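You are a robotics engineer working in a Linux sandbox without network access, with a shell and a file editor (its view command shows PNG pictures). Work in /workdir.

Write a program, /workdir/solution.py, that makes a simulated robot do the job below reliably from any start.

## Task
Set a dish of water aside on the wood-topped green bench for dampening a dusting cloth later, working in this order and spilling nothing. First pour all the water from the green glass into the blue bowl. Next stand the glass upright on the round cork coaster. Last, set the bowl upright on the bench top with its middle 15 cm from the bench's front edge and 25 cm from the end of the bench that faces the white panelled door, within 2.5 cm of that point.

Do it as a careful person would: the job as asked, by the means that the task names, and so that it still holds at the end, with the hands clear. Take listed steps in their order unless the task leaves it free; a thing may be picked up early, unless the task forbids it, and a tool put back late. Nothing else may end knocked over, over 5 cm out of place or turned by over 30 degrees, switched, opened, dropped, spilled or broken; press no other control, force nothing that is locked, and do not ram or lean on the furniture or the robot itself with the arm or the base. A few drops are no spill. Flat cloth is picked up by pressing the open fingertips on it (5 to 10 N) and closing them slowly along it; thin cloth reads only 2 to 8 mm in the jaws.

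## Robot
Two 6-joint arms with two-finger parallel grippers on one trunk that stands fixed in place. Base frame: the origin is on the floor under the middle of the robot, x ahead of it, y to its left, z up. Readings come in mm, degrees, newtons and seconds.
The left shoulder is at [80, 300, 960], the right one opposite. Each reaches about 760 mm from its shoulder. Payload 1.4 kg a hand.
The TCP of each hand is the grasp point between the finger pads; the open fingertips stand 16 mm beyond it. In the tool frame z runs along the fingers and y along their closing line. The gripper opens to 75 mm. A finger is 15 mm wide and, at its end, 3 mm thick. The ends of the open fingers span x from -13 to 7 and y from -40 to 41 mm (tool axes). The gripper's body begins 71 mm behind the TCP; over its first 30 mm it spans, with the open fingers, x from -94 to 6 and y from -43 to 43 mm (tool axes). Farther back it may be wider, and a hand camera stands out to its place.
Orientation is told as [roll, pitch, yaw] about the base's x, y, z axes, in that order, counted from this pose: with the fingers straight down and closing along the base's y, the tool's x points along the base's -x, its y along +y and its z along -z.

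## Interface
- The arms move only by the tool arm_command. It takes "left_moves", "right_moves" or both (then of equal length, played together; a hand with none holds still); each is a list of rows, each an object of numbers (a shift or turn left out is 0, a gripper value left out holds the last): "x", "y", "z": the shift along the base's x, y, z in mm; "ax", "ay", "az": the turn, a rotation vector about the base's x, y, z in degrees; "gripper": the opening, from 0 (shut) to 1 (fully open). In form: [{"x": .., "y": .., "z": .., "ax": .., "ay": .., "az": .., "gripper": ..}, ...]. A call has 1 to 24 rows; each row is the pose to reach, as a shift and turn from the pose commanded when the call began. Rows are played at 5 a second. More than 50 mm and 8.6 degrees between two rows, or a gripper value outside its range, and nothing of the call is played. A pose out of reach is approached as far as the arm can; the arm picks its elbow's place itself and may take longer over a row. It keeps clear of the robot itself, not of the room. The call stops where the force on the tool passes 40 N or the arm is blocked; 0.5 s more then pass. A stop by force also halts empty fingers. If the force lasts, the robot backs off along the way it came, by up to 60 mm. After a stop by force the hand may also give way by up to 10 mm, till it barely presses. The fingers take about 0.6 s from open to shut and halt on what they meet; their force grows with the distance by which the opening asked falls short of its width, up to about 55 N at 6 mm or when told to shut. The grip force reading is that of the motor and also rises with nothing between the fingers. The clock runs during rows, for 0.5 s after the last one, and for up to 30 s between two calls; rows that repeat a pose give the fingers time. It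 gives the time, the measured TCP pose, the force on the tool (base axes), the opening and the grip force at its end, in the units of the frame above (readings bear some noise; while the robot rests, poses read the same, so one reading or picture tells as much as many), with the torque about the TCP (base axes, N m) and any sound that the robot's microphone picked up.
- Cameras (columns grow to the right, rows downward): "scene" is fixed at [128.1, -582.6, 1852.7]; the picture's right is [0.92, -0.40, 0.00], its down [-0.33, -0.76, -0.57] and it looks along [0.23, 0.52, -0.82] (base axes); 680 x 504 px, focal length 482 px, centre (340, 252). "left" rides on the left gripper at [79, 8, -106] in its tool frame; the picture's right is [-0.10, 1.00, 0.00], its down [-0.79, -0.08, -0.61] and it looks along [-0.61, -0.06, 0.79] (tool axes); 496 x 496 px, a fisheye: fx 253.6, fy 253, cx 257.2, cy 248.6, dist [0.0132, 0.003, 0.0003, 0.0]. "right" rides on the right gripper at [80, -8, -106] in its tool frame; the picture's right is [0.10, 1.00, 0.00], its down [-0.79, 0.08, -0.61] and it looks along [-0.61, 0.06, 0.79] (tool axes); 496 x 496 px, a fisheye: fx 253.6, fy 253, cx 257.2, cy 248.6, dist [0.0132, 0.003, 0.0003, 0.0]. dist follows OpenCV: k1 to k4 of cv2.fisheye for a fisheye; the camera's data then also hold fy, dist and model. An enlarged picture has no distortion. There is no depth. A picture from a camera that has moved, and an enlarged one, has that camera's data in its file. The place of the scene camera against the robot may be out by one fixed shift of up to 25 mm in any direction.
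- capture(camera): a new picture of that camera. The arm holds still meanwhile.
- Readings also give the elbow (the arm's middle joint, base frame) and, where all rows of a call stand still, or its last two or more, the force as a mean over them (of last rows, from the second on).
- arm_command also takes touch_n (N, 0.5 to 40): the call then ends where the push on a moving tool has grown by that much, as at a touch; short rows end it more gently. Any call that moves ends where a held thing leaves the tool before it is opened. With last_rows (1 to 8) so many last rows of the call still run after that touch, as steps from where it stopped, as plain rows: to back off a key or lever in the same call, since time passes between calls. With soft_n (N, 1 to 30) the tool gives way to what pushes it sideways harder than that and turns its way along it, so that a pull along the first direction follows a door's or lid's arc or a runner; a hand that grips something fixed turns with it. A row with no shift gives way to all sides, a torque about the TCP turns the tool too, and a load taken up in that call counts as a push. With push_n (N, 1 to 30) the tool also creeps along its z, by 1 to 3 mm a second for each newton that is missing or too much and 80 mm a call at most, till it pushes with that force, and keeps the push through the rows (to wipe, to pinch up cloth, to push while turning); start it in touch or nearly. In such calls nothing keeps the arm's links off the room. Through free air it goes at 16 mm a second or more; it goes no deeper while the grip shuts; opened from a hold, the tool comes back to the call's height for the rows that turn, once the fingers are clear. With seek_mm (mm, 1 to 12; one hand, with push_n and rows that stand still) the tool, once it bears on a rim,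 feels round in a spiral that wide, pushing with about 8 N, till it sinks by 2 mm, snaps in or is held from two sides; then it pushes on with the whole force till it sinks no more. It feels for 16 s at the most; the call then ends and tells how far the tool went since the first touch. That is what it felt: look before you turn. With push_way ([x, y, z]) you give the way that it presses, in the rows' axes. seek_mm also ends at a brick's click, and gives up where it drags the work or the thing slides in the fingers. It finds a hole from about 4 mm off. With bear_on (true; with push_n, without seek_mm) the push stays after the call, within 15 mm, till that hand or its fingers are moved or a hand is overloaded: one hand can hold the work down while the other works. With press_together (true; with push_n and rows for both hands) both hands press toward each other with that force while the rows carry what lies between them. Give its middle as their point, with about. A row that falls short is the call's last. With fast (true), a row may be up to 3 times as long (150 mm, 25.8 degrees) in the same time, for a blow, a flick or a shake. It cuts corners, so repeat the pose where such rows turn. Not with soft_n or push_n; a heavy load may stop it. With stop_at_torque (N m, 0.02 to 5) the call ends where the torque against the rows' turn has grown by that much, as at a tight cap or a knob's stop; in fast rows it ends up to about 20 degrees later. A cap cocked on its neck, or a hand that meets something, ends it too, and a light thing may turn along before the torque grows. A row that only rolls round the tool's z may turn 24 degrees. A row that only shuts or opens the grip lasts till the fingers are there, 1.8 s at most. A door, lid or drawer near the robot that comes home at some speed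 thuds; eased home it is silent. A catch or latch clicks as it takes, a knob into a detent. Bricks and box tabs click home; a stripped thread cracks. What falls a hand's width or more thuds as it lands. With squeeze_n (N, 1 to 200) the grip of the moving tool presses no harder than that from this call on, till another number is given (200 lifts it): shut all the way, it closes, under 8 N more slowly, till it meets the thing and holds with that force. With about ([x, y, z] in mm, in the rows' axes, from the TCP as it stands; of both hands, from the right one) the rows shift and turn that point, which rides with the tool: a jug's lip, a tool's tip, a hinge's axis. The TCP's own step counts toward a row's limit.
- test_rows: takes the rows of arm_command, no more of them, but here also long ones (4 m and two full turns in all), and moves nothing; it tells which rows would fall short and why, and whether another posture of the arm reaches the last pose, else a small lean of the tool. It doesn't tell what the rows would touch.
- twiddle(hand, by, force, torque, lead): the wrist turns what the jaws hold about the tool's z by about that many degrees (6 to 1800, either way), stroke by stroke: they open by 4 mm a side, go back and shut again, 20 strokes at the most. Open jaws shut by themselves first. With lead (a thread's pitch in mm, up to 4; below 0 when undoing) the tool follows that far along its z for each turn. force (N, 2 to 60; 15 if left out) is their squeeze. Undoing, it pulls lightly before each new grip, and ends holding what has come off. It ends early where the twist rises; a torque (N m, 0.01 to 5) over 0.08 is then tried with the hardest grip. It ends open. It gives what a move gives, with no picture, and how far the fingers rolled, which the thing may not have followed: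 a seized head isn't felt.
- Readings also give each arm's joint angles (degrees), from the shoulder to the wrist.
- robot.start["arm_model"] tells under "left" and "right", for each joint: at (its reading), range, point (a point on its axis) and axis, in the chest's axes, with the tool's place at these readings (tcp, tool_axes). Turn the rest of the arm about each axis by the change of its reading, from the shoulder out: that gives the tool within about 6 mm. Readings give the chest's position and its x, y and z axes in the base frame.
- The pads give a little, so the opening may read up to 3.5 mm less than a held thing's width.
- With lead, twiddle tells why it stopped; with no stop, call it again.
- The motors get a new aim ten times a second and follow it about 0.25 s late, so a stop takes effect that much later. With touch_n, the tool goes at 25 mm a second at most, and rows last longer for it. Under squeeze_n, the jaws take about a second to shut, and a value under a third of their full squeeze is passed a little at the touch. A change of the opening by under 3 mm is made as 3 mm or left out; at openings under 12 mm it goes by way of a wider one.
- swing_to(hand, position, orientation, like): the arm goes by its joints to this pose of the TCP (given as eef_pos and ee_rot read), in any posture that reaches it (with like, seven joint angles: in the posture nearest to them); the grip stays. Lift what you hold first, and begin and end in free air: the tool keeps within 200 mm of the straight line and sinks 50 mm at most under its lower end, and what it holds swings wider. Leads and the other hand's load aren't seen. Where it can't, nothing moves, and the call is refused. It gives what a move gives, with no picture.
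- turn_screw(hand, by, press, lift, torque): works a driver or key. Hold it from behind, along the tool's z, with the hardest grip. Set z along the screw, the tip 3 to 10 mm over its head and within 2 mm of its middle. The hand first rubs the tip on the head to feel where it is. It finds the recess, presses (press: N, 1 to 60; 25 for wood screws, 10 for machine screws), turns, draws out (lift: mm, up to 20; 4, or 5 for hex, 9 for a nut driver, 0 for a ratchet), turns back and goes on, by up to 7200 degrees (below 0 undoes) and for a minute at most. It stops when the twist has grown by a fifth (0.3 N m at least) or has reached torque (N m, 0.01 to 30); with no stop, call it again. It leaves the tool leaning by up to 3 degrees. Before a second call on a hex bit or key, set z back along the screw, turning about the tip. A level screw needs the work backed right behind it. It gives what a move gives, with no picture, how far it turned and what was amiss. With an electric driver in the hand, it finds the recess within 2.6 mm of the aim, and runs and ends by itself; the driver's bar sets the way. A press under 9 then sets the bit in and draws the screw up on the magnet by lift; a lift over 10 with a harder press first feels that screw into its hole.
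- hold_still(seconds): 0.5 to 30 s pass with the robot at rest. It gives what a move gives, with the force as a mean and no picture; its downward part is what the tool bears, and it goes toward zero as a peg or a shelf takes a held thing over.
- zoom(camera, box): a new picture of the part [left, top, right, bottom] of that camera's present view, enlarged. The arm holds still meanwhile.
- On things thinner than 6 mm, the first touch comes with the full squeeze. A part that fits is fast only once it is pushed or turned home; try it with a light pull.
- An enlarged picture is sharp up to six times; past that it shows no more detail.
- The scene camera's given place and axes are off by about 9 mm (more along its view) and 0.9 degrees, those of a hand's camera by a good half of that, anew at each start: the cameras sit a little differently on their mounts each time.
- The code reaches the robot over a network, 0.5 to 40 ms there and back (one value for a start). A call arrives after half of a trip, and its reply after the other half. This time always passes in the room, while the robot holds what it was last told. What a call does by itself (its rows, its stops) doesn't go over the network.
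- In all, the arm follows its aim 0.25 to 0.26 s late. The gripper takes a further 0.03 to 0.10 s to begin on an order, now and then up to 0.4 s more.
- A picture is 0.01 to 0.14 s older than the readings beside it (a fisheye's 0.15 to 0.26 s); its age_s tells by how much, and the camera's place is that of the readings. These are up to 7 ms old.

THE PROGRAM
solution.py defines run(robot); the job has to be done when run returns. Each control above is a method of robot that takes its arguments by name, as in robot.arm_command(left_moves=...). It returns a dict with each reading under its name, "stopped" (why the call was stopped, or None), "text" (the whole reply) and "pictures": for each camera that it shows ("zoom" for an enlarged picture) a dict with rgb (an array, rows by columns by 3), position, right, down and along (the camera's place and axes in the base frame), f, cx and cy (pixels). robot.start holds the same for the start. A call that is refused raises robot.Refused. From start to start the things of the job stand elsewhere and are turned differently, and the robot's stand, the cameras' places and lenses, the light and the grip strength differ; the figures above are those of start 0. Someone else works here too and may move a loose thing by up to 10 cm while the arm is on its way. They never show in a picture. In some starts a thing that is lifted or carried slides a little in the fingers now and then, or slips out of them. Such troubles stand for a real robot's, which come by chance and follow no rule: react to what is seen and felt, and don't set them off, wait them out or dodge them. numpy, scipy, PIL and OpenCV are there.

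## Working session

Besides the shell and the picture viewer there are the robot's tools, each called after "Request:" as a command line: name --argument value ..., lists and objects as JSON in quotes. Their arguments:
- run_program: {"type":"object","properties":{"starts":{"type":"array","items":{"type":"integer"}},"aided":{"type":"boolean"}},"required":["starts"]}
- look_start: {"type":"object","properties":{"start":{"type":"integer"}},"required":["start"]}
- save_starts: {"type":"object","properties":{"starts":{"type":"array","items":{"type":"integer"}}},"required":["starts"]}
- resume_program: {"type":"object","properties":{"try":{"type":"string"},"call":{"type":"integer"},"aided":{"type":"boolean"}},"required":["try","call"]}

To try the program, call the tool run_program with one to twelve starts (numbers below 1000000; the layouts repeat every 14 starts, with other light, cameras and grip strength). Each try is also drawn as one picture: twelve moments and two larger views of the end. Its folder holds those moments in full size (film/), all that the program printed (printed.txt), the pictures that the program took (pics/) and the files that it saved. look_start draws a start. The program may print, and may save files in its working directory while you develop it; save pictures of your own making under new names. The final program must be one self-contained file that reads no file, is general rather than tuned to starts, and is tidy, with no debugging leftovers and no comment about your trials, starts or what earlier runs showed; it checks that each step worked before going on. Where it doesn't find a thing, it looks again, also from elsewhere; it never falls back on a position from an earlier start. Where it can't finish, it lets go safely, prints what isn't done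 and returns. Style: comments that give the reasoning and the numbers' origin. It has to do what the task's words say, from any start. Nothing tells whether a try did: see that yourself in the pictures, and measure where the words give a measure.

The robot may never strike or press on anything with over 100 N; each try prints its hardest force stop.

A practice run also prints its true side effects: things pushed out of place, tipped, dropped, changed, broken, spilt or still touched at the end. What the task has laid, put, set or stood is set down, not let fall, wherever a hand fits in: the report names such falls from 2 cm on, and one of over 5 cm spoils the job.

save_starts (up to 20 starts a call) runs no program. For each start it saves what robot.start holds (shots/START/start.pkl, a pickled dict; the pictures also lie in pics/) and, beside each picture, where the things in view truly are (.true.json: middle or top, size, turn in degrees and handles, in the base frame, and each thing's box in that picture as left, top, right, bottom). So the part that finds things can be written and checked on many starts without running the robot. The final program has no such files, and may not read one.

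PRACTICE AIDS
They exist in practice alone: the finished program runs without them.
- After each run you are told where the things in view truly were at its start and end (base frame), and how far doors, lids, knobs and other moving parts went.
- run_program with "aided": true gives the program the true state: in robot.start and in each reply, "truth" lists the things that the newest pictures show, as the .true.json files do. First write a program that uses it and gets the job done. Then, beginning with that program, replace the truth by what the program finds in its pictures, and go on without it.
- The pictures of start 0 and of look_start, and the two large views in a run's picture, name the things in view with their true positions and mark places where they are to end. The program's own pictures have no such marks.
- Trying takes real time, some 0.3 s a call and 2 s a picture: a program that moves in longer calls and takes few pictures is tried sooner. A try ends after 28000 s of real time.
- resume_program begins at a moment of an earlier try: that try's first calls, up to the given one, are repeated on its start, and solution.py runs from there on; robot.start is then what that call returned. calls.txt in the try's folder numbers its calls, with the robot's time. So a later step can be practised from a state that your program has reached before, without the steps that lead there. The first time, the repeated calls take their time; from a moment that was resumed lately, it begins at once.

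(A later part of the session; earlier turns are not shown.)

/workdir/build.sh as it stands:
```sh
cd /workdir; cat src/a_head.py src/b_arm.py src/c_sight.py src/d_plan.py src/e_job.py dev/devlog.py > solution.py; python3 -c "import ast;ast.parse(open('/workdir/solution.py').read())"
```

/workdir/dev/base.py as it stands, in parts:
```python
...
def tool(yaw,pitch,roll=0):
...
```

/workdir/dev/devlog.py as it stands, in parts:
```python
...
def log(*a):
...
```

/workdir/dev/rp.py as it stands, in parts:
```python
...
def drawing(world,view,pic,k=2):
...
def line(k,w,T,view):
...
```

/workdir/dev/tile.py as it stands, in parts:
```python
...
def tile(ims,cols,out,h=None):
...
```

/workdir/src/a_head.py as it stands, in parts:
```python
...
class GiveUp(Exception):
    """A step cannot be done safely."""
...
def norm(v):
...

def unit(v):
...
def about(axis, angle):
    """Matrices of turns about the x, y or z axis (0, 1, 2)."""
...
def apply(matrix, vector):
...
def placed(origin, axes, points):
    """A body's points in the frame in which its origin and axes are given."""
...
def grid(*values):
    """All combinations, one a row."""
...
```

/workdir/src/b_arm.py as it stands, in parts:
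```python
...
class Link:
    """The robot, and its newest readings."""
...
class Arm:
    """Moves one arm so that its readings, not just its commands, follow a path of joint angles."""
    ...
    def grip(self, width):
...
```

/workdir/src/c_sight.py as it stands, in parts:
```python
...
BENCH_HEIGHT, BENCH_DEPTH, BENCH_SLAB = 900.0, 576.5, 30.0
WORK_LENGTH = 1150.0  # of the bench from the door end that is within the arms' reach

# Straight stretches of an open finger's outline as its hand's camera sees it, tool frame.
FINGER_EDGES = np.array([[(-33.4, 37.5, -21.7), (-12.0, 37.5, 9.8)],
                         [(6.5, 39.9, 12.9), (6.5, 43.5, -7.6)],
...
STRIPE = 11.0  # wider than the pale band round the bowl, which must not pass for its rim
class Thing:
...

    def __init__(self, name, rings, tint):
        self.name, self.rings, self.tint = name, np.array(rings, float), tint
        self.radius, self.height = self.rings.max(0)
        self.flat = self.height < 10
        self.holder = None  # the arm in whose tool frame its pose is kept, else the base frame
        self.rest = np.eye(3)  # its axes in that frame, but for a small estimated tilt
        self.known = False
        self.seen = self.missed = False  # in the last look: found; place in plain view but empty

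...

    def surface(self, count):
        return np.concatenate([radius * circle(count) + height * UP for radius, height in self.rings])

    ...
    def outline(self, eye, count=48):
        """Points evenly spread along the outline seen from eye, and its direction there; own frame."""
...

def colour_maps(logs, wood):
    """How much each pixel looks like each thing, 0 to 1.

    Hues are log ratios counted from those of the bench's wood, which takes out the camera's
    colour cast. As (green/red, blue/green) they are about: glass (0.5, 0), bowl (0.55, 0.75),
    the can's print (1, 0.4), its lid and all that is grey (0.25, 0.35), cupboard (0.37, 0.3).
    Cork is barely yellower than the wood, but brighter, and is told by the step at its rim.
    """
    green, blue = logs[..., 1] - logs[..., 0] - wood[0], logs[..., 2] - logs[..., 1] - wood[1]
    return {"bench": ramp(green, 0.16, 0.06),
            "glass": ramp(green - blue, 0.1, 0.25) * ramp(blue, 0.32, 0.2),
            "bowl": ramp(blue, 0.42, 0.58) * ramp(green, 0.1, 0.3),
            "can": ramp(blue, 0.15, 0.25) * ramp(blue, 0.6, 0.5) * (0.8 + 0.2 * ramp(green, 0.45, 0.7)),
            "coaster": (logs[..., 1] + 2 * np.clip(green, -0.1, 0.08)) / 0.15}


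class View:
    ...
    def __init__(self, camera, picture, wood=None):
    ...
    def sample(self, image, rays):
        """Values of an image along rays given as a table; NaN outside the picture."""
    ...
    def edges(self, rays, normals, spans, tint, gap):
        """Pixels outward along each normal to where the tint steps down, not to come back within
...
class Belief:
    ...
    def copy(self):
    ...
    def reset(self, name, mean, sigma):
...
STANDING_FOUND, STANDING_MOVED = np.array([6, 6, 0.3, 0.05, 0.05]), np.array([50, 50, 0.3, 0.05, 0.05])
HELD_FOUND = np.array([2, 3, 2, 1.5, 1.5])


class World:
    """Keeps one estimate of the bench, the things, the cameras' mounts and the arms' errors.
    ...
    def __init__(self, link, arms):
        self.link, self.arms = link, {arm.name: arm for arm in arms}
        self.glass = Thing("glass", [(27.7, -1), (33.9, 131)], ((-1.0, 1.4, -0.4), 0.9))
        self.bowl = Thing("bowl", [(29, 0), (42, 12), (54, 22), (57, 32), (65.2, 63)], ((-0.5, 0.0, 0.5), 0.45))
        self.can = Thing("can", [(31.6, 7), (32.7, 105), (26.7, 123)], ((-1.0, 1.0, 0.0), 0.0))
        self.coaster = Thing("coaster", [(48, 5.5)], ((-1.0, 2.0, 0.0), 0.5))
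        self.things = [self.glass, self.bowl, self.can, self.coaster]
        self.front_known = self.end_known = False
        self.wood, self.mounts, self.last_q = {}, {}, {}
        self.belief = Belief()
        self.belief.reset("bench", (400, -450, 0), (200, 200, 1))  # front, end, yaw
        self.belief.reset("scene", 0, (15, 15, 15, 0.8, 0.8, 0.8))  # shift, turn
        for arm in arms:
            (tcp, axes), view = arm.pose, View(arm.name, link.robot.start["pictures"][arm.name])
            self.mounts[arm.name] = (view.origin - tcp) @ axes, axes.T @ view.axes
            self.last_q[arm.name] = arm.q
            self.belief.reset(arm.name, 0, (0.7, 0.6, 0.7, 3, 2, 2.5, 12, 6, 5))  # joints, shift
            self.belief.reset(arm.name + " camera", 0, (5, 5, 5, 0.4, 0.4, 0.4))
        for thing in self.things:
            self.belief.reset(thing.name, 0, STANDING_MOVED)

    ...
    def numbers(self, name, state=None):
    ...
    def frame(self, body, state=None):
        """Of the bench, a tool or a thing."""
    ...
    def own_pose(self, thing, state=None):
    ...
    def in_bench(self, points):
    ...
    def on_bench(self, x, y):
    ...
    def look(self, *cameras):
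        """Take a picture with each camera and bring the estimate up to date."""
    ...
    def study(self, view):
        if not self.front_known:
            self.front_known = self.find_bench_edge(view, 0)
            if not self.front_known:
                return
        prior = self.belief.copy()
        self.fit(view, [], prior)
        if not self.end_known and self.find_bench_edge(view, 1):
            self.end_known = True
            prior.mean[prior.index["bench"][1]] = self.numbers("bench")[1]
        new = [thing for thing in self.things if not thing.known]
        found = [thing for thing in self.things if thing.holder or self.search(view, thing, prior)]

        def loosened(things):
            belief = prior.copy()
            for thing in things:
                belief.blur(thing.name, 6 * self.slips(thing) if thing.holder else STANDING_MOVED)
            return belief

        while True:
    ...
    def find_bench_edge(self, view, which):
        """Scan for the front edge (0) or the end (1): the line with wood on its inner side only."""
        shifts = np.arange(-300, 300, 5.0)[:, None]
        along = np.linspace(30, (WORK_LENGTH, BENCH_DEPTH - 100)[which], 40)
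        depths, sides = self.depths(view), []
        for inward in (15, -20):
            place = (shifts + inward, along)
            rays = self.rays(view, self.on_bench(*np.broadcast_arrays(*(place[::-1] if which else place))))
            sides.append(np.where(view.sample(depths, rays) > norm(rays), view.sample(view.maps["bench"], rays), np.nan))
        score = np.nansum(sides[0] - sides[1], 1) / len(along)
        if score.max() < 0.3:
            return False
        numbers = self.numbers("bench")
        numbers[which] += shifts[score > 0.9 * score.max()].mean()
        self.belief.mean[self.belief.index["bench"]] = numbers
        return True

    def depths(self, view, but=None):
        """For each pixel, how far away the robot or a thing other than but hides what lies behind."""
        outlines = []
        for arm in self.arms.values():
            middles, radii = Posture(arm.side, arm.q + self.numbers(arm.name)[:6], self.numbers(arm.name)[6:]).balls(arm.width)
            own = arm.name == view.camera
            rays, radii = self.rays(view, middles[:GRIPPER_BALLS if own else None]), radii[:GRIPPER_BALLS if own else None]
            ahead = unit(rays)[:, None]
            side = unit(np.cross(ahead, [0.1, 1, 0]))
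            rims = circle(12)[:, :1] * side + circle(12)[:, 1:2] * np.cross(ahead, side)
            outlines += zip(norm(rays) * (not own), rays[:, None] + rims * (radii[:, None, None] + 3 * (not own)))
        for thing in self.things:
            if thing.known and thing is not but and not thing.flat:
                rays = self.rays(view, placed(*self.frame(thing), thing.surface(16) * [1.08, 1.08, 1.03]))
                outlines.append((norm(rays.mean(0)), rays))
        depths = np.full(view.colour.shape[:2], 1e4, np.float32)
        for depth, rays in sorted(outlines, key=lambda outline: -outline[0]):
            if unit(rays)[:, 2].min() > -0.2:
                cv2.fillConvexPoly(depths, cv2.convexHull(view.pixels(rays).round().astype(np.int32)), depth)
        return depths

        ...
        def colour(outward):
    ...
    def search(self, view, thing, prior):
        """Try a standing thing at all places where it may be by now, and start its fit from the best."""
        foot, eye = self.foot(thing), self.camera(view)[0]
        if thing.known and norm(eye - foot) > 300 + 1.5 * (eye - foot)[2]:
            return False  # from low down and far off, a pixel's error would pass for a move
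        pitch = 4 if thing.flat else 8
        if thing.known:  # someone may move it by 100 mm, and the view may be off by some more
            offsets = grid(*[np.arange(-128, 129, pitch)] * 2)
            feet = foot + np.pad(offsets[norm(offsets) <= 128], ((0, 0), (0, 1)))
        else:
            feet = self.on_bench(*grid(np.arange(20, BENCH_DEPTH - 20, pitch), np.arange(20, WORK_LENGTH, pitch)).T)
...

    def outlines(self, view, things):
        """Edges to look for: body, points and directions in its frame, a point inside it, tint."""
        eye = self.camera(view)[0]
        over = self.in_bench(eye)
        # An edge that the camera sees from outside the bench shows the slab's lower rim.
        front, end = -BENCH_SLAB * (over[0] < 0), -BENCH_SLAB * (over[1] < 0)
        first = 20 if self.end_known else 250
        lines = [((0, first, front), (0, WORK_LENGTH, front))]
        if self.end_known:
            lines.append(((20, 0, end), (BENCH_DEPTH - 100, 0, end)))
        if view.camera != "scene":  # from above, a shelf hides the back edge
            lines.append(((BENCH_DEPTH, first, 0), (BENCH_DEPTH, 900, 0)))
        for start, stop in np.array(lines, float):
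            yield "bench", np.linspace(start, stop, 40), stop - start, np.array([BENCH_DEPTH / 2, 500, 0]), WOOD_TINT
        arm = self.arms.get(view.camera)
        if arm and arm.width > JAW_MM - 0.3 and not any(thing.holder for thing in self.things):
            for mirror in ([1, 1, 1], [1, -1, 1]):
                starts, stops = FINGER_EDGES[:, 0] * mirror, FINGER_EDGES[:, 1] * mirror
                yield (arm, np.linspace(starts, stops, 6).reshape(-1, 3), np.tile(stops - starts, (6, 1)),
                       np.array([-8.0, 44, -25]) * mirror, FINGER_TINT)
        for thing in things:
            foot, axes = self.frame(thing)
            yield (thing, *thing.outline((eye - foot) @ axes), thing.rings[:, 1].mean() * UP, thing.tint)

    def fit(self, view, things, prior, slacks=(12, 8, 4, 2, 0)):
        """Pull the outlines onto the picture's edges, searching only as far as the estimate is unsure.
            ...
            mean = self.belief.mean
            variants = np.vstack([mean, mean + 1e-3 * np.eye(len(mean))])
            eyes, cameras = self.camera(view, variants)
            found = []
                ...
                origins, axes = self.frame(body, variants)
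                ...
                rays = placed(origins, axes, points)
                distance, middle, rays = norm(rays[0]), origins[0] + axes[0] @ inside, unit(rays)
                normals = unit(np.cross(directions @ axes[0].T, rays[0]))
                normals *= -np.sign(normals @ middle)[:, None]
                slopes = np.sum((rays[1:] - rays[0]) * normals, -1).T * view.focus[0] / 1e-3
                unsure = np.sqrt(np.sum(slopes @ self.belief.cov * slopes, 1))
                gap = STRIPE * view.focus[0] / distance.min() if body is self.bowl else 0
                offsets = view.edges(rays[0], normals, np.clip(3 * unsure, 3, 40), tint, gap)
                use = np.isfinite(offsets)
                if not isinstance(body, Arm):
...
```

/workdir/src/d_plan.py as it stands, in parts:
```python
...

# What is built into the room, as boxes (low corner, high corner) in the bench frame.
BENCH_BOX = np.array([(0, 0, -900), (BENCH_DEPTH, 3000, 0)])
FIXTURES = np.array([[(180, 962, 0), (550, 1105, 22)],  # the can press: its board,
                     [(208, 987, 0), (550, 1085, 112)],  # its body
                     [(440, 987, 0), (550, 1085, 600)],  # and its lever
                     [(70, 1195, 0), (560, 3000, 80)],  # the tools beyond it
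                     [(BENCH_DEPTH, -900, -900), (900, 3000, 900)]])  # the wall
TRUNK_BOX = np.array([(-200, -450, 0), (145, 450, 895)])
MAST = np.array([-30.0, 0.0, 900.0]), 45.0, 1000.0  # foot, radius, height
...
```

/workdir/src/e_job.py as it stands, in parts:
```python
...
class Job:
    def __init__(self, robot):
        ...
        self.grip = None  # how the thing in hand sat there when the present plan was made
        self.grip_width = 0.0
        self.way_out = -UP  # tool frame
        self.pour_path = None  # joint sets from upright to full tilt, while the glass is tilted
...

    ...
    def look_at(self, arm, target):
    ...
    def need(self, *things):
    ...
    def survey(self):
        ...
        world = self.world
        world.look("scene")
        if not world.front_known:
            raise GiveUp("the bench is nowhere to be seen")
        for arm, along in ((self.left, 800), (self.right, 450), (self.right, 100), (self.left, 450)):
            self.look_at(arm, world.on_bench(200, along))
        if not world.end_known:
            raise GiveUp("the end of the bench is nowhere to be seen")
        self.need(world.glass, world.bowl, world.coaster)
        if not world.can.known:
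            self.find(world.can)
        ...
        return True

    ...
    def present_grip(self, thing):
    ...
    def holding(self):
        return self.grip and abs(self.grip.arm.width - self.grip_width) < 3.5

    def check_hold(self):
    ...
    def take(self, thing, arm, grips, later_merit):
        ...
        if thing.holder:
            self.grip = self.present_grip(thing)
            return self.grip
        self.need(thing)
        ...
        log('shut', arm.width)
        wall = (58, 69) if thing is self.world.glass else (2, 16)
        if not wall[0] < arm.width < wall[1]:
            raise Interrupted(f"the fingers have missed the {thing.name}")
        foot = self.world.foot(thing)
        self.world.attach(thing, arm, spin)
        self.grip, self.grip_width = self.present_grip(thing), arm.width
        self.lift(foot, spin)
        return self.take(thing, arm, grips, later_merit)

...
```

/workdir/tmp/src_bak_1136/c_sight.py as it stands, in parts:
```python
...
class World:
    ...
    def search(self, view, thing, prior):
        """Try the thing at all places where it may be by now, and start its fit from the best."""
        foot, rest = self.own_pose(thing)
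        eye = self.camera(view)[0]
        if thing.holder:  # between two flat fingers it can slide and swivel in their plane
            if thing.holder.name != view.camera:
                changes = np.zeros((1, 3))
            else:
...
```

View /workdir/tmp/a.png

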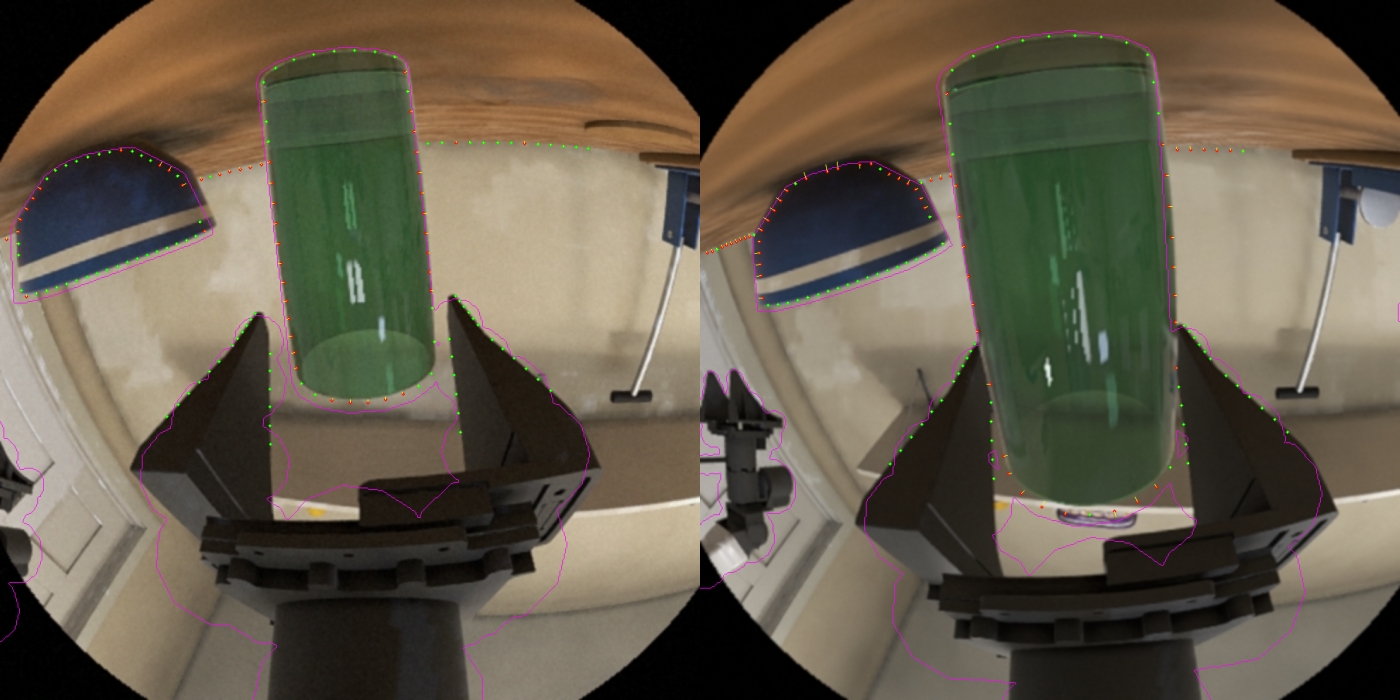

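```bash
cd /workdir; python3 - <<'E'
p='src/c_sight.py'; s=open(p).read()
def rep(a,b):
    global s
    assert s.count(a)==1,(s.count(a),a)
    s=s.replace(a,b)
rep('''        prior = self.belief.copy()
        self.fit(view, [], prior)
''','''        for thing in self.things:  # blur and contrast make a whole outline read too wide or too narrow
            self.belief.reset(thing.name + " outline", 0, [OUTLINE_BIAS])
        prior = self.belief.copy()
        self.fit(view, [], prior)
''')
rep('''HELD_FOUND = np.array([2, 3, 2, 1.5, 1.5])
''','''HELD_FOUND = np.array([2, 3, 2, 1.5, 1.5])
OUTLINE_BIAS = 1.0  # pixels
''')
rep('''                distance, middle, rays = norm(rays[0]), origins[0] + axes[0] @ inside, unit(rays)
                normals = unit(np.cross(directions @ axes[0].T, rays[0]))
                normals *= -np.sign(normals @ middle)[:, None]
                slopes = np.sum((rays[1:] - rays[0]) * normals, -1).T * view.focus[0] / 1e-3
                unsure''','''                distance, middle, rays = norm(rays[0]), origins[0] + axes[0] @ inside, unit(rays)
                normals = outward(rays[0], directions @ axes[0].T, middle)
                slopes = np.sum((rays[1:] - rays[0]) * normals, -1).T * view.focus[0] / 1e-3
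                bias = self.belief.index[body.name + " outline"] if body in things else []
                slopes[:, bias] = 1
                unsure''')
rep('''                gap = STRIPE * view.focus[0] / distance.min() if body is self.bowl else 0
                offsets = view.edges(rays[0], normals, np.clip(3 * unsure, 3, 40), tint, gap)
''','''                gap = STRIPE * view.focus[0] / distance.min() * (body is self.bowl)
                offsets = view.edges(rays[0], normals, np.clip(3 * unsure, 3, 40), tint, gap) - mean[bias].sum()
''')
rep('''def colour_maps(''','''def outward(rays, directions, middle):
    """Unit vectors across an outline and across the rays to it, away from the body's middle."""
    normals = unit(np.cross(directions, rays))
    return -normals * np.sign(normals @ middle)[:, None]


def colour_maps(''')
rep('''thing.holder or self.search(view, thing, prior)]''','''self.search(view, thing, prior)]''')
rep('''        """Try a standing thing at all places where it may be by now, and start its fit from the best."""
''','''        """Try the thing at all places where it may be by now, and start its fit from the best."""
        if thing.holder:
            if thing.holder.name == view.camera:
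                self.search_in_hand(view, thing)
            return True
''')
rep('''    def outlines(self, view, things):''','''    def search_in_hand(self, view, thing):
        """Between two flat pads a thing can slide along its own axis and swivel about theirs."""
        foot, rest = self.own_pose(thing)
        (eye, camera), (tcp, tool) = self.camera(view), self.frame(thing.holder)
        eye, camera = (eye - tcp) @ tool, tool.T @ camera
        slides, swivels = grid(np.arange(-9, 37, 3), np.arange(-21, 22, 3)).T
        feet, rests = apply(about(1, swivels), foot - np.outer(slides, rest[:, 2])), about(1, swivels) @ rest
        rays, normals = [], []
        for origin, axes in zip(feet, rests):
            points, directions = thing.outline((eye - origin) @ axes)
            origin, axes = (origin - eye) @ camera, camera.T @ axes
            rays.append(unit(placed(origin, axes, points)))
            normals.append(outward(rays[-1], directions @ axes.T, origin + axes[:, 2] * thing.height / 2))
        gap = STRIPE * view.focus[0] / norm(eye) * (thing is self.bowl)
        offsets = view.edges(np.vstack(rays), np.vstack(normals), np.array([5.0]), thing.tint, gap)
        hits = (np.abs(offsets.reshape(len(feet), -1)) < 4) & (view.sample(self.depths(view, thing), np.array(rays)) > 0)
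        # Of poses that fit alike, the least changed one wins.
        best = np.argmax(hits.mean(1) - 0.002 * np.hypot(slides, swivels))
        self.tried = slides, swivels, hits.mean(1), best
        tilt = rests[best, :, 2] @ thing.rest
        angles = -math.degrees(math.atan2(tilt[1], tilt[2])), math.degrees(math.asin(tilt[0]))
        self.belief.mean[self.belief.index[thing.name]] = np.r_[feet[best], angles]

    def outlines(self, view, things):''')
# bench scan
rep('''        along = np.linspace(30, (WORK_LENGTH, BENCH_DEPTH - 100)[which], 40)
''','''        along = np.arange(30, (WORK_LENGTH, BENCH_DEPTH - 100)[which], 10.0)
''')
rep('''        score = np.nansum(sides[0] - sides[1], 1) / len(along)
        if score.max() < 0.3:
            return False
''','''        # The arms may hide most of it, but the 150 mm asked for are more than a thing is wide.
        steps = sides[0] - sides[1]
        score = np.nansum(steps, 1) / np.maximum(np.isfinite(steps).sum(1), 30)
        if score.max() < 0.5:
            return False
''')
open(p,'w').write(s)
E
cd dev; cat > first.py <<'E'
"""first look on all saved starts"""
from rp import *
import glob,json
from multiprocessing import Pool
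def one(k):
    st=pickle.load(open(f'/workdir/shots/{k}/start.pkl','rb')); T={}
    for f in glob.glob(f'/workdir/shots/{k}/pics/*.true.json'):
        j=json.load(open(f))
        for t in (j if isinstance(j,list) else j.get('things',j)): T[t['name']]=t
    class R:
        start=st
        def capture(s,camera): return st
    link=Link(R()); arms=[Arm(link,'left'),Arm(link,'right')]; w=World(link,arms)
    w.look(*CAMS)
    from mock import LAY
    top=LAY[k%14][4]; b=w.numbers('bench')-[top[0]-287,top[1]-860,0]
    class V: camera='sce'
    return line(k,w,T,V)+' front %s end %s %s'%(w.front_known,w.end_known,b)
CAMS=sys.argv[1:]
if __name__=='__main__':
    for l in Pool(2).map(one,sorted(int(d) for d in os.listdir('/workdir/shots'))): print(l)
E
export OMP_NUM_THREADS=1; python3 first.py scene
```

```text
0 sce gla+[37.3 -28.1 -0. ] bow+[34.5 -30.  -0. ] can+[37.9 -31.8 -0. ] coa? front True end True [ 29.1 -30.5  -0.6]
1 sce gla+[20.6 -13.  -0. ] bow+[18.9 -14.1 -0. ] can? coa+[20.5 -10.1  0. ] front True end True [ 13.3 -17.1  -0.3]
2 sce gla+[11.8 5.6 -0. ] bow+[11.8 4. -0. ] can+[13.7 3.1 -0. ] coa+[14.9 2.1 -0. ] front True end False [  4.  -20.   -0.4]
3 sce gla+[-17.3 -15.  -0. ] bow+[-19.1 -14.  -0. ] can+[-16.1 -10.6 -0. ] coa+[-18.1 -15.3 -0. ] front True end True [-24.  -10.2  -0.2]
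4 sce gla+[14.9 0.4 -0. ] bow+[17.7 0.2 -0. ] can+[15. -0.3 -0. ] coa+[13.9 -1.7 -0. ] front True end True [16.3 -7.4  0.1]
5 sce gla+[20.1 -3.6 -0. ] bow+[21.5 -4.6 -0. ] can? coa+[20.7 -2.8 -0. ] front True end True [19.7 -6.4  0.2]
6 sce gla+[7.4 -18.  -0. ] bow+[8.8 -17.9 -0. ] can+[7.9 -17.1 -0. ] coa+[7.4 -16.8  0. ] front True end False [ 4.6 30.  -0.1]
7 sce gla+[24.2 2.8 -0. ] bow+[25.7 1.5 -0. ] can? coa+[23.8 3.6 0. ] front True end True [24.3 -2.5  0.3]
8 sce gla+[25.4 -16.2 -0. ] bow+[28.3 -17.8 -0. ] can+[24.4 -16.1 -0. ] coa+[23.5 -15.9 -0. ] front True end True [ 27.4 -21.4   0.4]
9 sce gla+[-13.8 -6.3 -0. ] bow+[-14.7 -6.5 -0. ] can+[-12.6 -6.3 -0. ] coa+[-13.6 -7.5 -0. ] front True end True [-22.9  -7.1  -0.2]
10 sce gla+[-14.7 -2.4 -0. ] bow+[-11.6 -0.7 -0. ] can? coa+[-14.2  2.7  0. ] front True end True [-6.8  0.1  0.9]
11 sce gla+[-21.  32.6 -0. ] bow+[-17.4 35.8 -0. ] can+[-21.1 28.9 -0. ] coa+[-23.7 32.1 -0. ] front True end True [-16.1  44.1   0.4]
12 sce gla+[15.4 11.3 -0. ] bow+[16.7 10.4 -0. ] can? coa+[15.5 13.4 0. ] front True end True [14.4  7.8  0.3]
13 sce gla? bow+[-14. -19.9 -0. ] can? coa+[-13.6 -19.1  0. ] front True end True [-18.6 -25.6  -0.1]
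14 sce gla+[0.4 27.4 -0. ] bow+[2.3 29.2 -0. ] can+[-0.3 24.9 -0. ] coa+[-1.6 25.6 -0. ] front True end True [ 1.2 34.3  0.4]
15 sce gla+[-19.9  1.8 -0. ] bow+[-18.1  0.7 -0. ] can? coa+[-19.6 -0.8 -0. ] front True end True [-21.6   5.8  -0.1]
16 sce gla? bow+[0.9 24.4 -0. ] can+[1.7 24.9 -0. ] coa+[2.4 25.6 0. ] front True end True [-2.2 26.5  0. ]
17 sce gla+[-10.  31.6 -0. ] bow+[-6.2 35.9 -0. ] can+[-12.1 34.  -0. ] coa+[-10.7 38.  -0. ] front True end True [-2.7 39.3  0.7]
18 sce gla+[-7.9 19.5 -0. ] bow+[-10.9 22.7 -0. ] can+[-6. 22.8 -0. ] coa+[-5. 22.2 0. ] front True end True [-17.   26.8  -0.4]
19 sce gla+[28.4 -9.7 -0. ] bow+[28.9 -10.  -0. ] can? coa+[30.3 -7.5 -0. ] front True end True [26.4 -9.1 -0. ]
100 sce gla+[-22.4  1.8 -0. ] bow+[-21.6  2.2 -0. ] can+[-23.3  2.2 -0. ] coa+[-21.2  6.  -0. ] front True end True [-22.2   2.3   0.2]
101 sce gla+[-21.6  5.4 -0. ] bow+[-25.5 10.7 -0. ] can? coa+[-25.5  3.2 -0. ] front True end True [-32.3  23.4  -0.5]
102 sce gla+[-11.7 -19.2 -0. ] bow+[-14.7 -23.9 -0. ] can+[-13.4 -17.8 -0. ] coa+[-8.5 -17.2  0. ] front True end True [-21.2 -31.6  -0.2]
103 sce gla? bow+[-8.3 -1.6 -0. ] can? coa+[-7.3 2.9 0. ] front True end True [-11.1  -4.9   0.1]
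104 sce gla+[-2.4 -25.4 -0. ] bow+[-2.1 -25.3 -0. ] can+[-0.5 -26.9 -0. ] coa+[-2. -25.5  0. ] front True end False [-5.5 30.  -0.2]
105 sce gla+[-15.1 10.9 -0. ] bow+[-14.4 11.7 -0. ] can+[-14.  10.2 -0. ] coa+[-15.  11.8 -0. ] front True end False [-17.1  30.    0. ]
106 sce gla+[22.8 -25.6 -0. ] bow+[26. -24. -0.] can+[21. -23.2 -0. ] coa+[22. -22.4 -0. ] front True end True [ 26.  -24.5   0.4]
107 sce gla? bow+[0.5 14. -0. ] can? coa+[-4.5 14.7 -0. ] front True end True [-0.6  9.5  0.4]
108 sce gla+[12.6 -7.8 -0. ] bow+[9.5 -7. -0. ] can+[13.3 -7.2 -0. ] coa+[10.6 -9.1 -0. ] front True end True [ 2.3 -4.8 -0.6]
109 sce gla? bow? can? coa? front False end False [-80.  30.   0.]
110 sce gla+[-22.5 14.1 -0. ] bow+[-22.  11.6 -0. ] can? coa+[-19.8 14.2  0. ] front True end True [-30.8   8.6  -0.3]
111 sce gla+[18.5 0.9 -0. ] bow+[16.3 1.8 -0. ] can? coa+[17.3 -0.2 -0. ] front True end True [ 9.   3.9 -0.1]
112 sce gla+[-19.1 -2.2 -0. ] bow+[-15.6 -3.8 -0. ] can+[-21.9 -6.4 -0. ] coa+[-21.3 -3.3 -0. ] front True end False [-13.8  30.1   0.7]
113 sce gla+[0.2 2.9 -0. ] bow+[0.5 2.3 -0. ] can? coa+[0.9 5.3 0. ] front True end True [-5.4 -8.9 -0.2]
114 sce gla+[14.4 -5.5 -0. ] bow+[16. -4.8 -0. ] can? coa+[13.9 -2.9 0. ] front True end True [13.5 -4.5  0.2]
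115 sce gla+[-9.7 -21.7 -0. ] bow+[-13.8 -22.1 -0. ] can? coa+[-14.3 -24.9 -0. ] front True end True [-22.3 -23.7  -0.5]
116 sce gla+[6. -4.6 -0. ] bow+[5.7 -4.5 -0. ] can+[4.4 -2.7 -0. ] coa+[5.4 -1.9 -0. ] front True end True [ 2.1 -5.2  0.1]
117 sce gla+[-11.2 -0.  -0. ] bow+[-10.3  0.8 -0. ] can? coa+[-13.3 -3.3 -0. ] front True end True [-13.6   5.3  -0.1]
118 sce gla+[33.2 10.8 -0. ] bow+[34.1 15. -0. ] can? coa? front True end True [32.9 21.5 -0. ]
119 sce gla+[12.5 -16.8 -0. ] bow+[11.5 -17.9 -0. ] can? coa+[11.2 -16.8 -0. ] front True end True [  7.5 -19.7  -0.2]
120 sce gla+[-3.5 8.9 -0. ] bow+[-3.  9.8 -0. ] can? coa+[-2.4 9.7 -0. ] front True end True [-8.2 11.1  0.1]
121 sce gla+[18.6 -6.6 -0. ] bow+[19.8 -9.1 -0. ] can+[16.7 -0.3 -0. ] coa+[17.1 -5.3 0. ] front True end True [ 17.9 -14.    0.4]
122 sce gla+[22.5 -20.  -0. ] bow+[26.2 -21.1 -0. ] can? coa+[23.3 -16.7  0. ] front True end True [ 29.4 -29.6   0.7]
123 sce gla+[14.2 -14.7 -0. ] bow+[16.1 -10.3 -0. ] can+[13.2 -20.6 -0. ] coa+[11.4 -17.2 -0. ] front True end False [14.  30.   0.2]
124 sce gla+[-23.3  0.7 -0. ] bow+[-23.8  1.1 -0. ] can? coa+[-24.1  0.5 -0. ] front True end True [-28.1   1.3   0.1]
125 sce gla? bow+[9.2 20.5 -0. ] can? coa+[9.5 21.1 0. ] front True end True [ 5.7 18.7 -0. ]
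126 sce gla+[32.3 25.6 -0. ] bow+[32.5 21.9 -0. ] can+[29.2 23.4 -0. ] coa? front True end True [33.  21.6  0.4]
127 sce gla+[19.  4.6 -0. ] bow+[19.8 4.1 -0. ] can? coa+[19.3 -0. -0. ] front True end True [19.9  5.5  0.1]
128 sce gla+[-0.8 -8.9 -0. ] bow+[0.7 -9.7 -0. ] can+[-3.1 -7.9 -0. ] coa+[-2.5 -8.5 -0. ] front True end True [  0.7 -14.    0.2]
129 sce gla+[-16.3  1.9 -0. ] bow+[-14.3  5.3 -0. ] can? coa+[-19.  2.3 -0. ] front True end True [-15.6  10.6   0.2]
130 sce gla+[-1.6 -14.5 -0. ] bow+[-4.9 -21.3 -0. ] can+[0.6 -7.7 -0. ] coa+[1.4 -13.  -0. ] front True end True [-15.4 -35.1  -0.7]
131 sce gla+[-6.4 17.8 -0. ] bow+[-3.7 14.2 -0. ] can+[-8. 18.4 -0. ] coa+[-7.8 18.7 0. ] front True end True [-3.   8.6  0.7]
132 sce gla+[-21.  -4.7 -0. ] bow+[-22.7 -1.5 -0. ] can? coa+[-22.7 -9.8 -0. ] front True end True [-26.2   9.2  -0.5]
133 sce gla+[-14.3  5.8 -0. ] bow+[-15.7 -1.6 -0. ] can? coa+[-14.3  4.2  0. ] front True end True [-20.7 -12.5  -0.1]
134 sce gla+[11.5 -41.8 -0. ] bow+[10.1 -45.  -0. ] can? coa+[11.5 -39.2 -0. ] front True end True [  3.4 -51.8  -0.2]
135 sce gla+[-4.1 18.4 -0. ] bow+[-5. 17.4 -0. ] can+[-4.2 18.5 -0. ] coa+[-5.5 17.9 0. ] front True end False [-11.4 -70.   -0.3]
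136 sce gla+[3.7 -11.7 -0. ] bow+[3.6 -11.2 -0. ] can+[3. -14.8 -0. ] coa+[0.1 -11.7  0. ] front True end False [  0.9 -20.   -0. ]
137 sce gla+[2.8 24.3 -0. ] bow+[5.1 20.5 -0. ] can+[-0.3 25.5 -0. ] coa+[2.1 26.1 0. ] front True end False [ 3.6 30.3  0.6]
138 sce gla+[18.6 5.6 -0. ] bow+[22.7 5.1 -0. ] can? coa+[20.6 9.7 0. ] front True end True [19.7 -1.4  0.3]
139 sce gla+[-18.2 -1.2 -0. ] bow+[-17.5  0.  -0. ] can+[-18.5 -5.8 -0. ] coa+[-19.9 -1.4  0. ] front True end False [-19.1  30.    0.1]
```

```bash
cd /workdir/dev; export OMP_NUM_THREADS=1; python3 -c "
import cv2,numpy as np
a=[cv2.imread(f'/workdir/shots/109/pics/000_{c}.png') for c in ('scene','left','right')]
cv2.imwrite('/workdir/tmp/a.png',np.hstack([a[0][:496],a[1],a[2]]))"; python3 first.py left right scene | awk '{print}' | sed 's/ -0\. \]/]/g; s/ 0\. \]/]/g' | cut -c1-150 | head -64
```

```text
0 sce gla+[5.7 -3.2] bow+[4.5 -3.6] can+[5.1 -3.2] coa? front True end True [ 0.7 -2.5 -0.2]
1 sce gla+[11.7 -13.1] bow+[359.2 681.2 ] can? coa+[11.1 -10.1 ] front True end True [  5.6 -17.4  -0.2]
2 sce gla+[-3.6 4.1] bow+[-3.3 4.2] can+[-2.7 0.9] coa+[-2.4 1.] front True end True [-7.2  3.4 -0.1]
3 sce gla+[-2.2 -9.9] bow+[-2.5 -5.7] can+[-12.4 -30.9] coa+[-4.5 -9.] front True end True [-4.3  1.4  0.1]
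4 sce gla+[9.5 0.1] bow+[11.3 0.1] can+[10.5 -0.2] coa+[9.2 -2.5] front True end True [ 7.8 -6.5 -0.1]
5 sce gla+[-3.5 -1.5] bow+[-3.2 -3.1] can+[-5.2 -1.8] coa+[-4. -0.3] front True end True [-5.3 -3.5  0.1]
6 sce gla+[-8.3 -5.4] bow+[-6.5 -4.1] can+[-9.4 -6.8] coa+[-10.5 -5.3] front True end True [-7.5 -0.5  0.3]
7 sce gla+[1.6 -1.] bow+[1.4 -0.6] can? coa+[0. 0.1] front True end True [ 0.3 -1.   0.2]
8 sce gla+[-3.3 -7.4] bow+[-4.2 -4.] can+[-2.3 -8.6] coa+[-4.4 -9.6] front True end True [-7.9  1.2 -0.1]
9 sce gla+[1. -5.5] bow+[1.1 -5.9] can+[0.6 -5.7] coa+[0.8 -5.8] front True end True [-4.8 -6.6 ]
10 sce gla+[-2.3 -7.4] bow+[0.7 -6.4] can? coa+[-1.7 -3. ] front True end True [ 4.8 -7.6  0.8]
11 sce gla+[-25.8 32.5] bow+[-22.3 35.7] can+[-25.9 28.5] coa+[-28.5 31.8] front True end True [32.2 43.7  0.6]
12 sce gla+[9.4 1.6] bow+[8.3 -2.] can? coa+[8.7 1.3] front True end True [  4.3 -10.7 ]
13 sce gla+[-7.3 -6.7] bow+[-8.7 -6.6] can? coa+[-5.4 -6.4] front True end True [-15.8  -5.7  -0.4]
14 sce gla+[0.1 -0.1] bow+[0.7 0.6] can+[-1.2 1.6] coa+[-1.  0.9] front True end True [-1.1 -0.5  0.2]
15 sce gla+[-1.9 2.5] bow+[0.7 1.3] can? coa+[-1.4 -1.] front True end True [-1.5  6.7  0.1]
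16 sce gla+[-6.3 5.2] bow+[123.5 616.1] can+[-4.4 9.3] coa+[-3.7 9.3] front True end True [-9.7  7.1 -0.1]
17 sce gla+[-4.1 30.7] bow+[0.1 34.5] can+[-6.3 33.5] coa+[-4.4 37.3] front True end True [ 3.6 36.8  0.7]
18 sce gla+[0.2 11.7] bow+[-1.2 12.7] can+[1.8 14.5] coa+[3.3 13.7] front True end True [-8.8 12.9 -0.5]
19 sce gla+[-0.5 -2.2] bow+[-0.4 -3.] can+[-1.7 -1.] coa+[-0.3 0.5] front True end True [-3.2 -2.7 ]
100 sce gla+[-9.7 3.5] bow+[121.6 615.1] can+[-9.7 4.6] coa+[-6.4 8.6] front True end True [-10.1   1.2   0.2]
101 sce gla+[-2.7 5.9] bow+[-3.9 12.3] can? coa+[-6.5 5.3] front True end True [-7.3 25.1 -0.1]
102 sce gla+[3.  7.7] bow+[-1.  4.2] can+[3.5 11.4] coa+[8.7 12.3] front True end True [-8.3  1.8 -0.5]
103 sce gla? bow+[-4.9 -4.9] can+[-6.8 -0.4] coa+[-3.  0.8] front True end True [-9.  -7.3]
104 sce gla+[-8.9 -5.9] bow+[-7.4 -5.9] can+[-9.3 -5.2] coa+[-9.1 -3.8] front True end True [-8.6 -3.6  0.2]
105 sce gla+[-8.3 -4.3] bow+[-7.6 -0.1] can+[-7.7 -6.7] coa+[-9.2 -1.1] front True end True [-8.9  0.2  0.1]
106 sce gla? bow+[-7.9 -4.3] can+[-8.6 -9.1] coa+[-9.2 -8.8] front True end True [-9.8  1.9 ]
107 sce gla? bow+[8.6 -9.5] can? coa+[4.7 -5.9] front True end True [  6.5 -23.1   0.3]
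108 sce gla+[9.8 -11.2] bow+[6.5 -10.5] can+[10.7 -10.8] coa+[7.6 -13.1] front True end True [-1.5 -8.4 -0.6]
109 sce gla+[-15.3 23.2] bow+[354.5 806.5 ] can? coa+[-15.4 22.3] front True end True [21.  42.9  0.2]
110 sce gla+[0.3 -4.4] bow+[4.2 -8.1] can? coa+[3.5 -3.8] front True end True [ -0.1 -16.4   0.2]
111 sce gla+[3.2 -6.4] bow+[0.1 -7.] can? coa+[2.7 -9.3] front True end True [-10.6  -6.6  -0.6]
112 sce gla+[-5.4 0.8] bow+[-4. -0.2] can+[-7.1 -0.7] coa+[-6.  1.2] front True end True [-4.2  1.3  0.3]
113 sce gla+[9.  1.2] bow+[350.3 691.9] can? coa+[8.9 6.1] front True end True [  0.6 -16.3  -0.3]
114 sce gla+[-1.9 2.5] bow+[-1.2 3.] can? coa+[-1.5 4.1] front True end True [-5.1  3.5 -0.1]
115 sce gla+[3.6 -21.1] bow+[1.5 -21.3] can? coa+[-0.1 -23.4] front True end True [ -4.8 -23.2  -0.3]
116 sce gla+[0.8 11.8] bow+[2.1 13.5] can+[1.5 10.9] coa+[1.1 11.4] front True end True [-0.7 15.8 ]
117 sce gla+[-4.9 -1.7] bow+[-4.5 -3.6] can+[-5.8 -3.7] coa+[-5.2 -3.] front True end True [-9.  -3.7 -0.2]
118 sce gla+[-0.9 -2.6] bow+[-0.2 -0.2] can? coa? front True end True [-1.5  2.6  0.1]
119 sce gla? bow+[-3.2 -3.2] can? coa+[-3.6 -3.9] front True end True [-6.9 -0.6 -0.2]
120 sce gla+[-8.8 -1.6] bow+[-8.3 -0.5] can? coa+[-7.5 -1.5] front True end True [-13.2   0.8 ]
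121 sce gla+[13.5 -10.9] bow+[14. -13.8] can+[12.3 -4.2] coa+[12.4 -10. ] front True end True [ 10.5 -20.2   0.2]
122 sce gla+[6.7 -12.6] bow+[8.9 -13.7] can? coa+[6.9 -11.6] front True end True [  7.6 -18.4   0.2]
123 sce gla+[9.5 4.2] bow+[10.5 7.4] can+[8.5 0.3] coa+[7.5 1.9] front True end False [7.8 4.2 0.1]
124 sce gla+[-3.6 -6.4] bow+[-4.2 -5.1] can? coa+[-6.2 -6.9] front True end True [-5.2 -7.3  0.3]
125 sce gla+[-3.7 -2.4] bow+[-5.4 -4.2] can? coa+[-3.8 -4.5] front True end True [-14.4  -5.6  -0.5]
126 sce gla+[1.5 1.] bow+[3.7 1.5] can+[0.8 0.] coa+[3.2 -0.5] front True end True [4.  3.5 0.3]
127 sce gla+[9.2 2.3] bow+[11.  2.4] can? coa+[10.3 -2.5] front True end True [11.7  5.5  0.1]
128 sce gla+[-9.3 3.8] bow+[-8.5 3.7] can? coa+[-12.2  2.4] front True end True [-9.1  4.3  0.2]
129 sce gla+[-5.5 1.7] bow+[-2.7 5.7] can? coa+[-8.3 3.] front True end True [-2.8 10.7  0.4]
130 sce gla+[5.4 12.2] bow+[3.5 13.] can+[9.1 12.8] coa+[7.9 8.8] front True end True [-2.7 13.2 -0.5]
131 sce gla+[-8.3 2.9] bow+[-5.7 -1.] can+[-10.3  4.6] coa+[-8.7 4.3] front True end True [-7.  -5.3  0.4]
132 sce gla+[-12.9 -5.6] bow+[-13.3 -3.5] can? coa+[-14.9 -9.1] front True end True [-15.1   1.3  -0.1]
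133 sce gla+[-6.7 4.4] bow+[-6.3 2.1] can? coa+[-7.8 4.5] front True end True [-8.2 -2.2  0.2]
134 sce gla? bow+[-8.8 -4.4] can+[-6.3 -7.2] coa+[-6.4 -7.5] front True end True [-13.6   1.   -0.3]
135 sce gla+[8.7 -7.] bow+[8.2 -5.9] can+[9.1 -11. ] coa+[6.9 -8.5] front True end False [  2.1 -51.   -0.4]
136 sce gla+[6.5 -12.7] bow+[5.9 -12.5] can+[6.6 -15.3] coa+[2.7 -13.5] front True end False [  1.8 -16.2  -0.2]
137 sce gla+[17.1 26.] bow+[317.9 480.4] can+[14.7 28.3] coa+[17.7 27.7] front True end False [15.5 21.4  0.4]
138 sce gla? bow+[13.3 -7.1] can? coa+[10.8 -3.8] front True end True [ 11.3 -13.7   0.3]
139 sce gla+[-8.8 -9.6] bow+[-10.  -7.6] can+[-8. -15.8] coa+[-11. -10.9] front True end True [-14.4  -4.7  -0.2]
```

View /workdir/tmp/a.png

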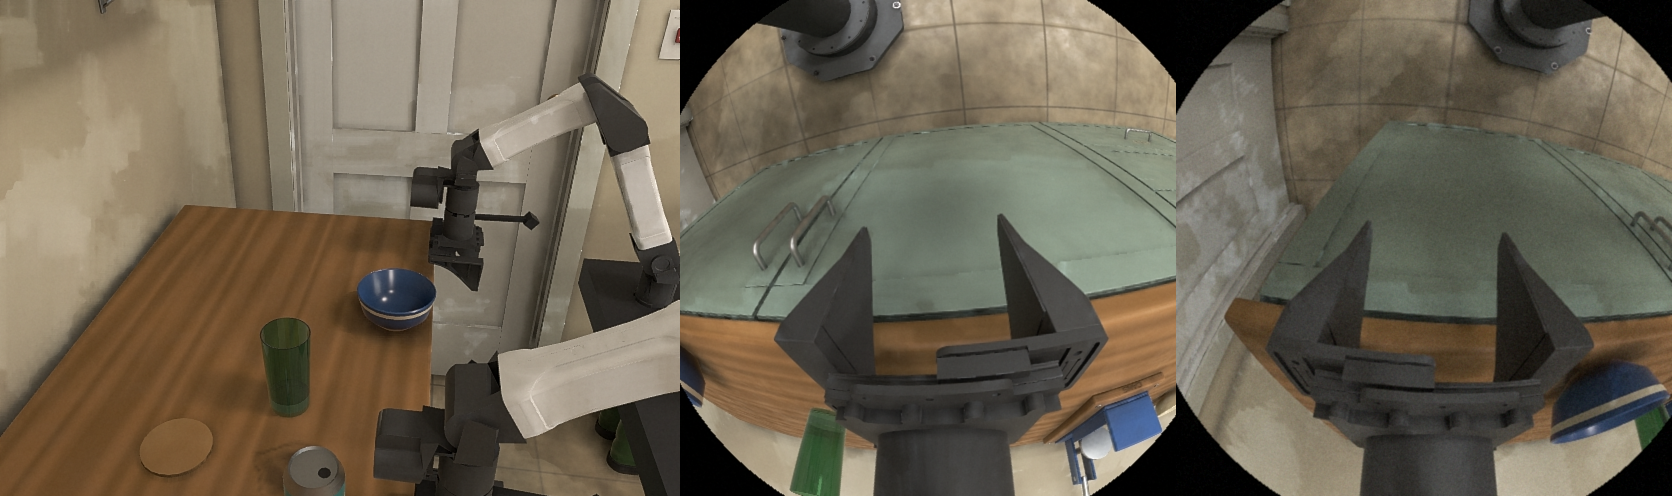

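```bash
cd /workdir; python3 - <<'E'
def rep(a,b):
    global s
    assert s.count(a)==1,(s.count(a),a)
    s=s.replace(a,b)
p='src/d_plan.py'; s=open(p).read()
rep('''# What is built into the room, as boxes (low corner, high corner) in the bench frame.
BENCH_BOX = np.array([(0, 0, -900), (BENCH_DEPTH, 3000, 0)])
FIXTURES = np.array([[(180, 962, 0), (550, 1105, 22)],  # the can press: its board,
                     [(208, 987, 0), (550, 1085, 112)],  # its body
                     [(440, 987, 0), (550, 1085, 600)],  # and its lever
                     [(70, 1195, 0), (560, 3000, 80)],  # the tools beyond it
                     [(BENCH_DEPTH, -900, -900), (900, 3000, 900)]])  # the wall
''','''# What is built into the room, as boxes (low corner, high corner) in the bench frame.
BENCH_BOX = np.array([(0, 0, -900), (BENCH_DEPTH, 3000, 0)])
FIXTURES = np.array([*PRESS, [(180, 962, 0), (550, 1105, 22)],  # the press and its board
                     [(70, 1195, 0), (560, 3000, 80)],  # the tools beyond it
                     [(BENCH_DEPTH, -900, -900), (900, 3000, 900)]])  # the wall
''')
open(p,'w').write(s)
p='src/c_sight.py'; s=open(p).read()
rep('''WORK_LENGTH = 1150.0  # of the bench from the door end that is within the arms' reach
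''','''WORK_LENGTH = 1150.0  # of the bench from the door end that is within the arms' reach
PRESS = np.array([[(208, 987, 0), (550, 1085, 112)],  # the can press that is fixed to it: corners of its body
                  [(440, 987, 0), (550, 1085, 600)]], float)  # and of its lever
''')
rep('''self.belief.reset("bench", (400, -450, 0), (200, 200, 1))  # front, end, yaw''',
    '''self.belief.reset("bench", (300, -450, 0), (200, 200, 1))  # front (as near as can be), end, yaw''')
rep('''            self.front_known = self.find_bench_edge(view, 0)
''','''            self.front_known = view.camera == "scene" and self.find_bench_edge(view, 0)
''')
rep('''        depths = np.full(view.colour.shape[:2], 1e4, np.float32)
''','''        if but is self.bowl and not but.holder:  # the press is as blue, so what lies before it is left out too
            for low, high in PRESS:
                points = grid(*np.linspace(low - 15, high + 15, 4).T)
                outlines.append((0, self.rays(view, placed(*self.frame("bench"), points))))
        depths = np.full(view.colour.shape[:2], 1e4, np.float32)
''')
open(p,'w').write(s)
p='src/e_job.py'; s=open(p).read()
old=s[s.index('        world.look("scene")\n        if not world.front_known'):s.index("        self.need(world.glass, world.bowl, world.coaster)")]
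rep(old,'''        world.look("scene")
        for arm, along in ((self.left, 900), (self.right, 100), (self.left, 500), (self.right, 500)):
            if not world.front_known:  # the arms hide its edge
                self.look_at(arm, world.on_bench(200, along))
        for arm, along in ((self.right, 350), (self.left, 800), (self.right, 100), (self.left, 450)):
            self.look_at(arm, world.on_bench(200, along))
        if not world.end_known:
            raise GiveUp("the edges of the bench are nowhere to be seen")
''')
rep('''        return self.grip and abs(self.grip.arm.width - self.grip_width) < 3.5
''','''        return self.grip and self.grip.thing.fits(self.grip.arm.width)
''')
rep('''        wall = (58, 69) if thing is self.world.glass else (2, 16)
        if not wall[0] < arm.width < wall[1]:
''','''        if not thing.fits(arm.width):
''')
rep('''        self.grip, self.grip_width = self.present_grip(thing), arm.width
''','''        self.grip = self.present_grip(thing)
''')
rep('''        self.grip_width = 0.0
''','')
open(p,'w').write(s)
p='src/c_sight.py'; s=open(p).read()
rep('''    def __init__(self, name, rings, tint):
        self.name, self.rings, self.tint = name, np.array(rings, float), tint
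''','''    def __init__(self, name, rings, tint, widths=None):
        self.name, self.rings, self.tint = name, np.array(rings, float), tint
        self.widths = widths  # the least and the most that the fingers read when they hold it
''')
rep('''    def surface(self, count):''','''    def fits(self, width):
        return self.widths[0] < width < self.widths[1]

    def surface(self, count):''')
rep('''((-1.0, 1.4, -0.4), 0.9))''','''((-1.0, 1.4, -0.4), 0.9), (56, 69))''')
rep('''(65.2, 63)], ((-0.5, 0.0, 0.5), 0.45))''','''(65.2, 63)],
                          ((-0.5, 0.0, 0.5), 0.45), (1.5, 16))''')
open(p,'w').write(s)
E
sh build.sh; cd dev; export OMP_NUM_THREADS=1;  python3 first.py scene | sed 's/ -0\. \]/]/g; s/ 0\. \]/]/g' | cut -c1-150 | grep -E "front False|bow\?|\[-?[0-9]{3}| -?[0-9]{3}\."; echo ---; python3 first.py scene left right | sed 's/ -0\. \]/]/g; s/ 0\. \]/]/g' | cut -c1-150 | grep -E "front False|bow\?|\[-?[0-9]{3}| -?[0-9]{3}\.|!"; python3 - <<'E'
import pickle,glob
for f in sorted(glob.glob('/workdir/runs/00[2-5]*/log.pkl')):
    try: L=pickle.load(open(f,'rb'))
    except Exception as e: print(f,e); continue
    try: print(f,sorted({(r.get('left_gripper_width'),r.get('left_gripper_force')) for c in L for r in [c[-1]] if isinstance(r,dict) and r.get('left_gripper_width',99)<5})[:5],sorted({(r.get('right_gripper_width'),r.get('right_gripper_force')) for c in L for r in [c[-1]] if isinstance(r,dict) and r.get('right_gripper_width',99)<5})[:5])
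    except Exception as e: print(f,e)
E
```

```text
109 sce gla? bow? can? coa? front False end False [-180.   30.    0.]
---
109 sce gla? bow? can? coa? front False end False [-180.   30.    0.]
126 sce gla+[7.9 4.] bow+[9.  2.2] can+[5.9 1.2] coa+[-60. 397.7] front True end True [8.7 2.9 0.3]
/workdir/runs/003_start0/log.pkl [] []
/workdir/runs/004_start0/log.pkl [(0.0, 41.2)] []
/workdir/runs/005_start0/log.pkl [] []
```

```bash
cd /workdir/dev; export OMP_NUM_THREADS=1; cat > f1.py <<'E'
from rp import *
k=sys.argv[1]; st=pickle.load(open(f'/workdir/shots/{k}/start.pkl','rb'))
class R:
    start=st
    def capture(s,camera): return st
link=Link(R()); arms=[Arm(link,'left'),Arm(link,'right')]; w=World(link,arms); ims=[]
study=w.study
def spy(view):
    study(view); ims.append(drawing(w,view,st['pictures'][view.camera])); print(view.camera,w.coaster.seen,w.in_bench(w.foot(w.coaster)),w.stats[0].get(w.coaster),w.debug[1].max())
w.study=spy
w.look('scene','left'); tile(ims,2,'/workdir/tmp/a.png',h=800)
E
python3 f1.py 126
```

```text
scene False [-360.1  460.7 -900. ] None 0.7232099012895065
left True [ 220.2 1135.    -0. ] 0.5208333333333334 0.7338786721229553
```

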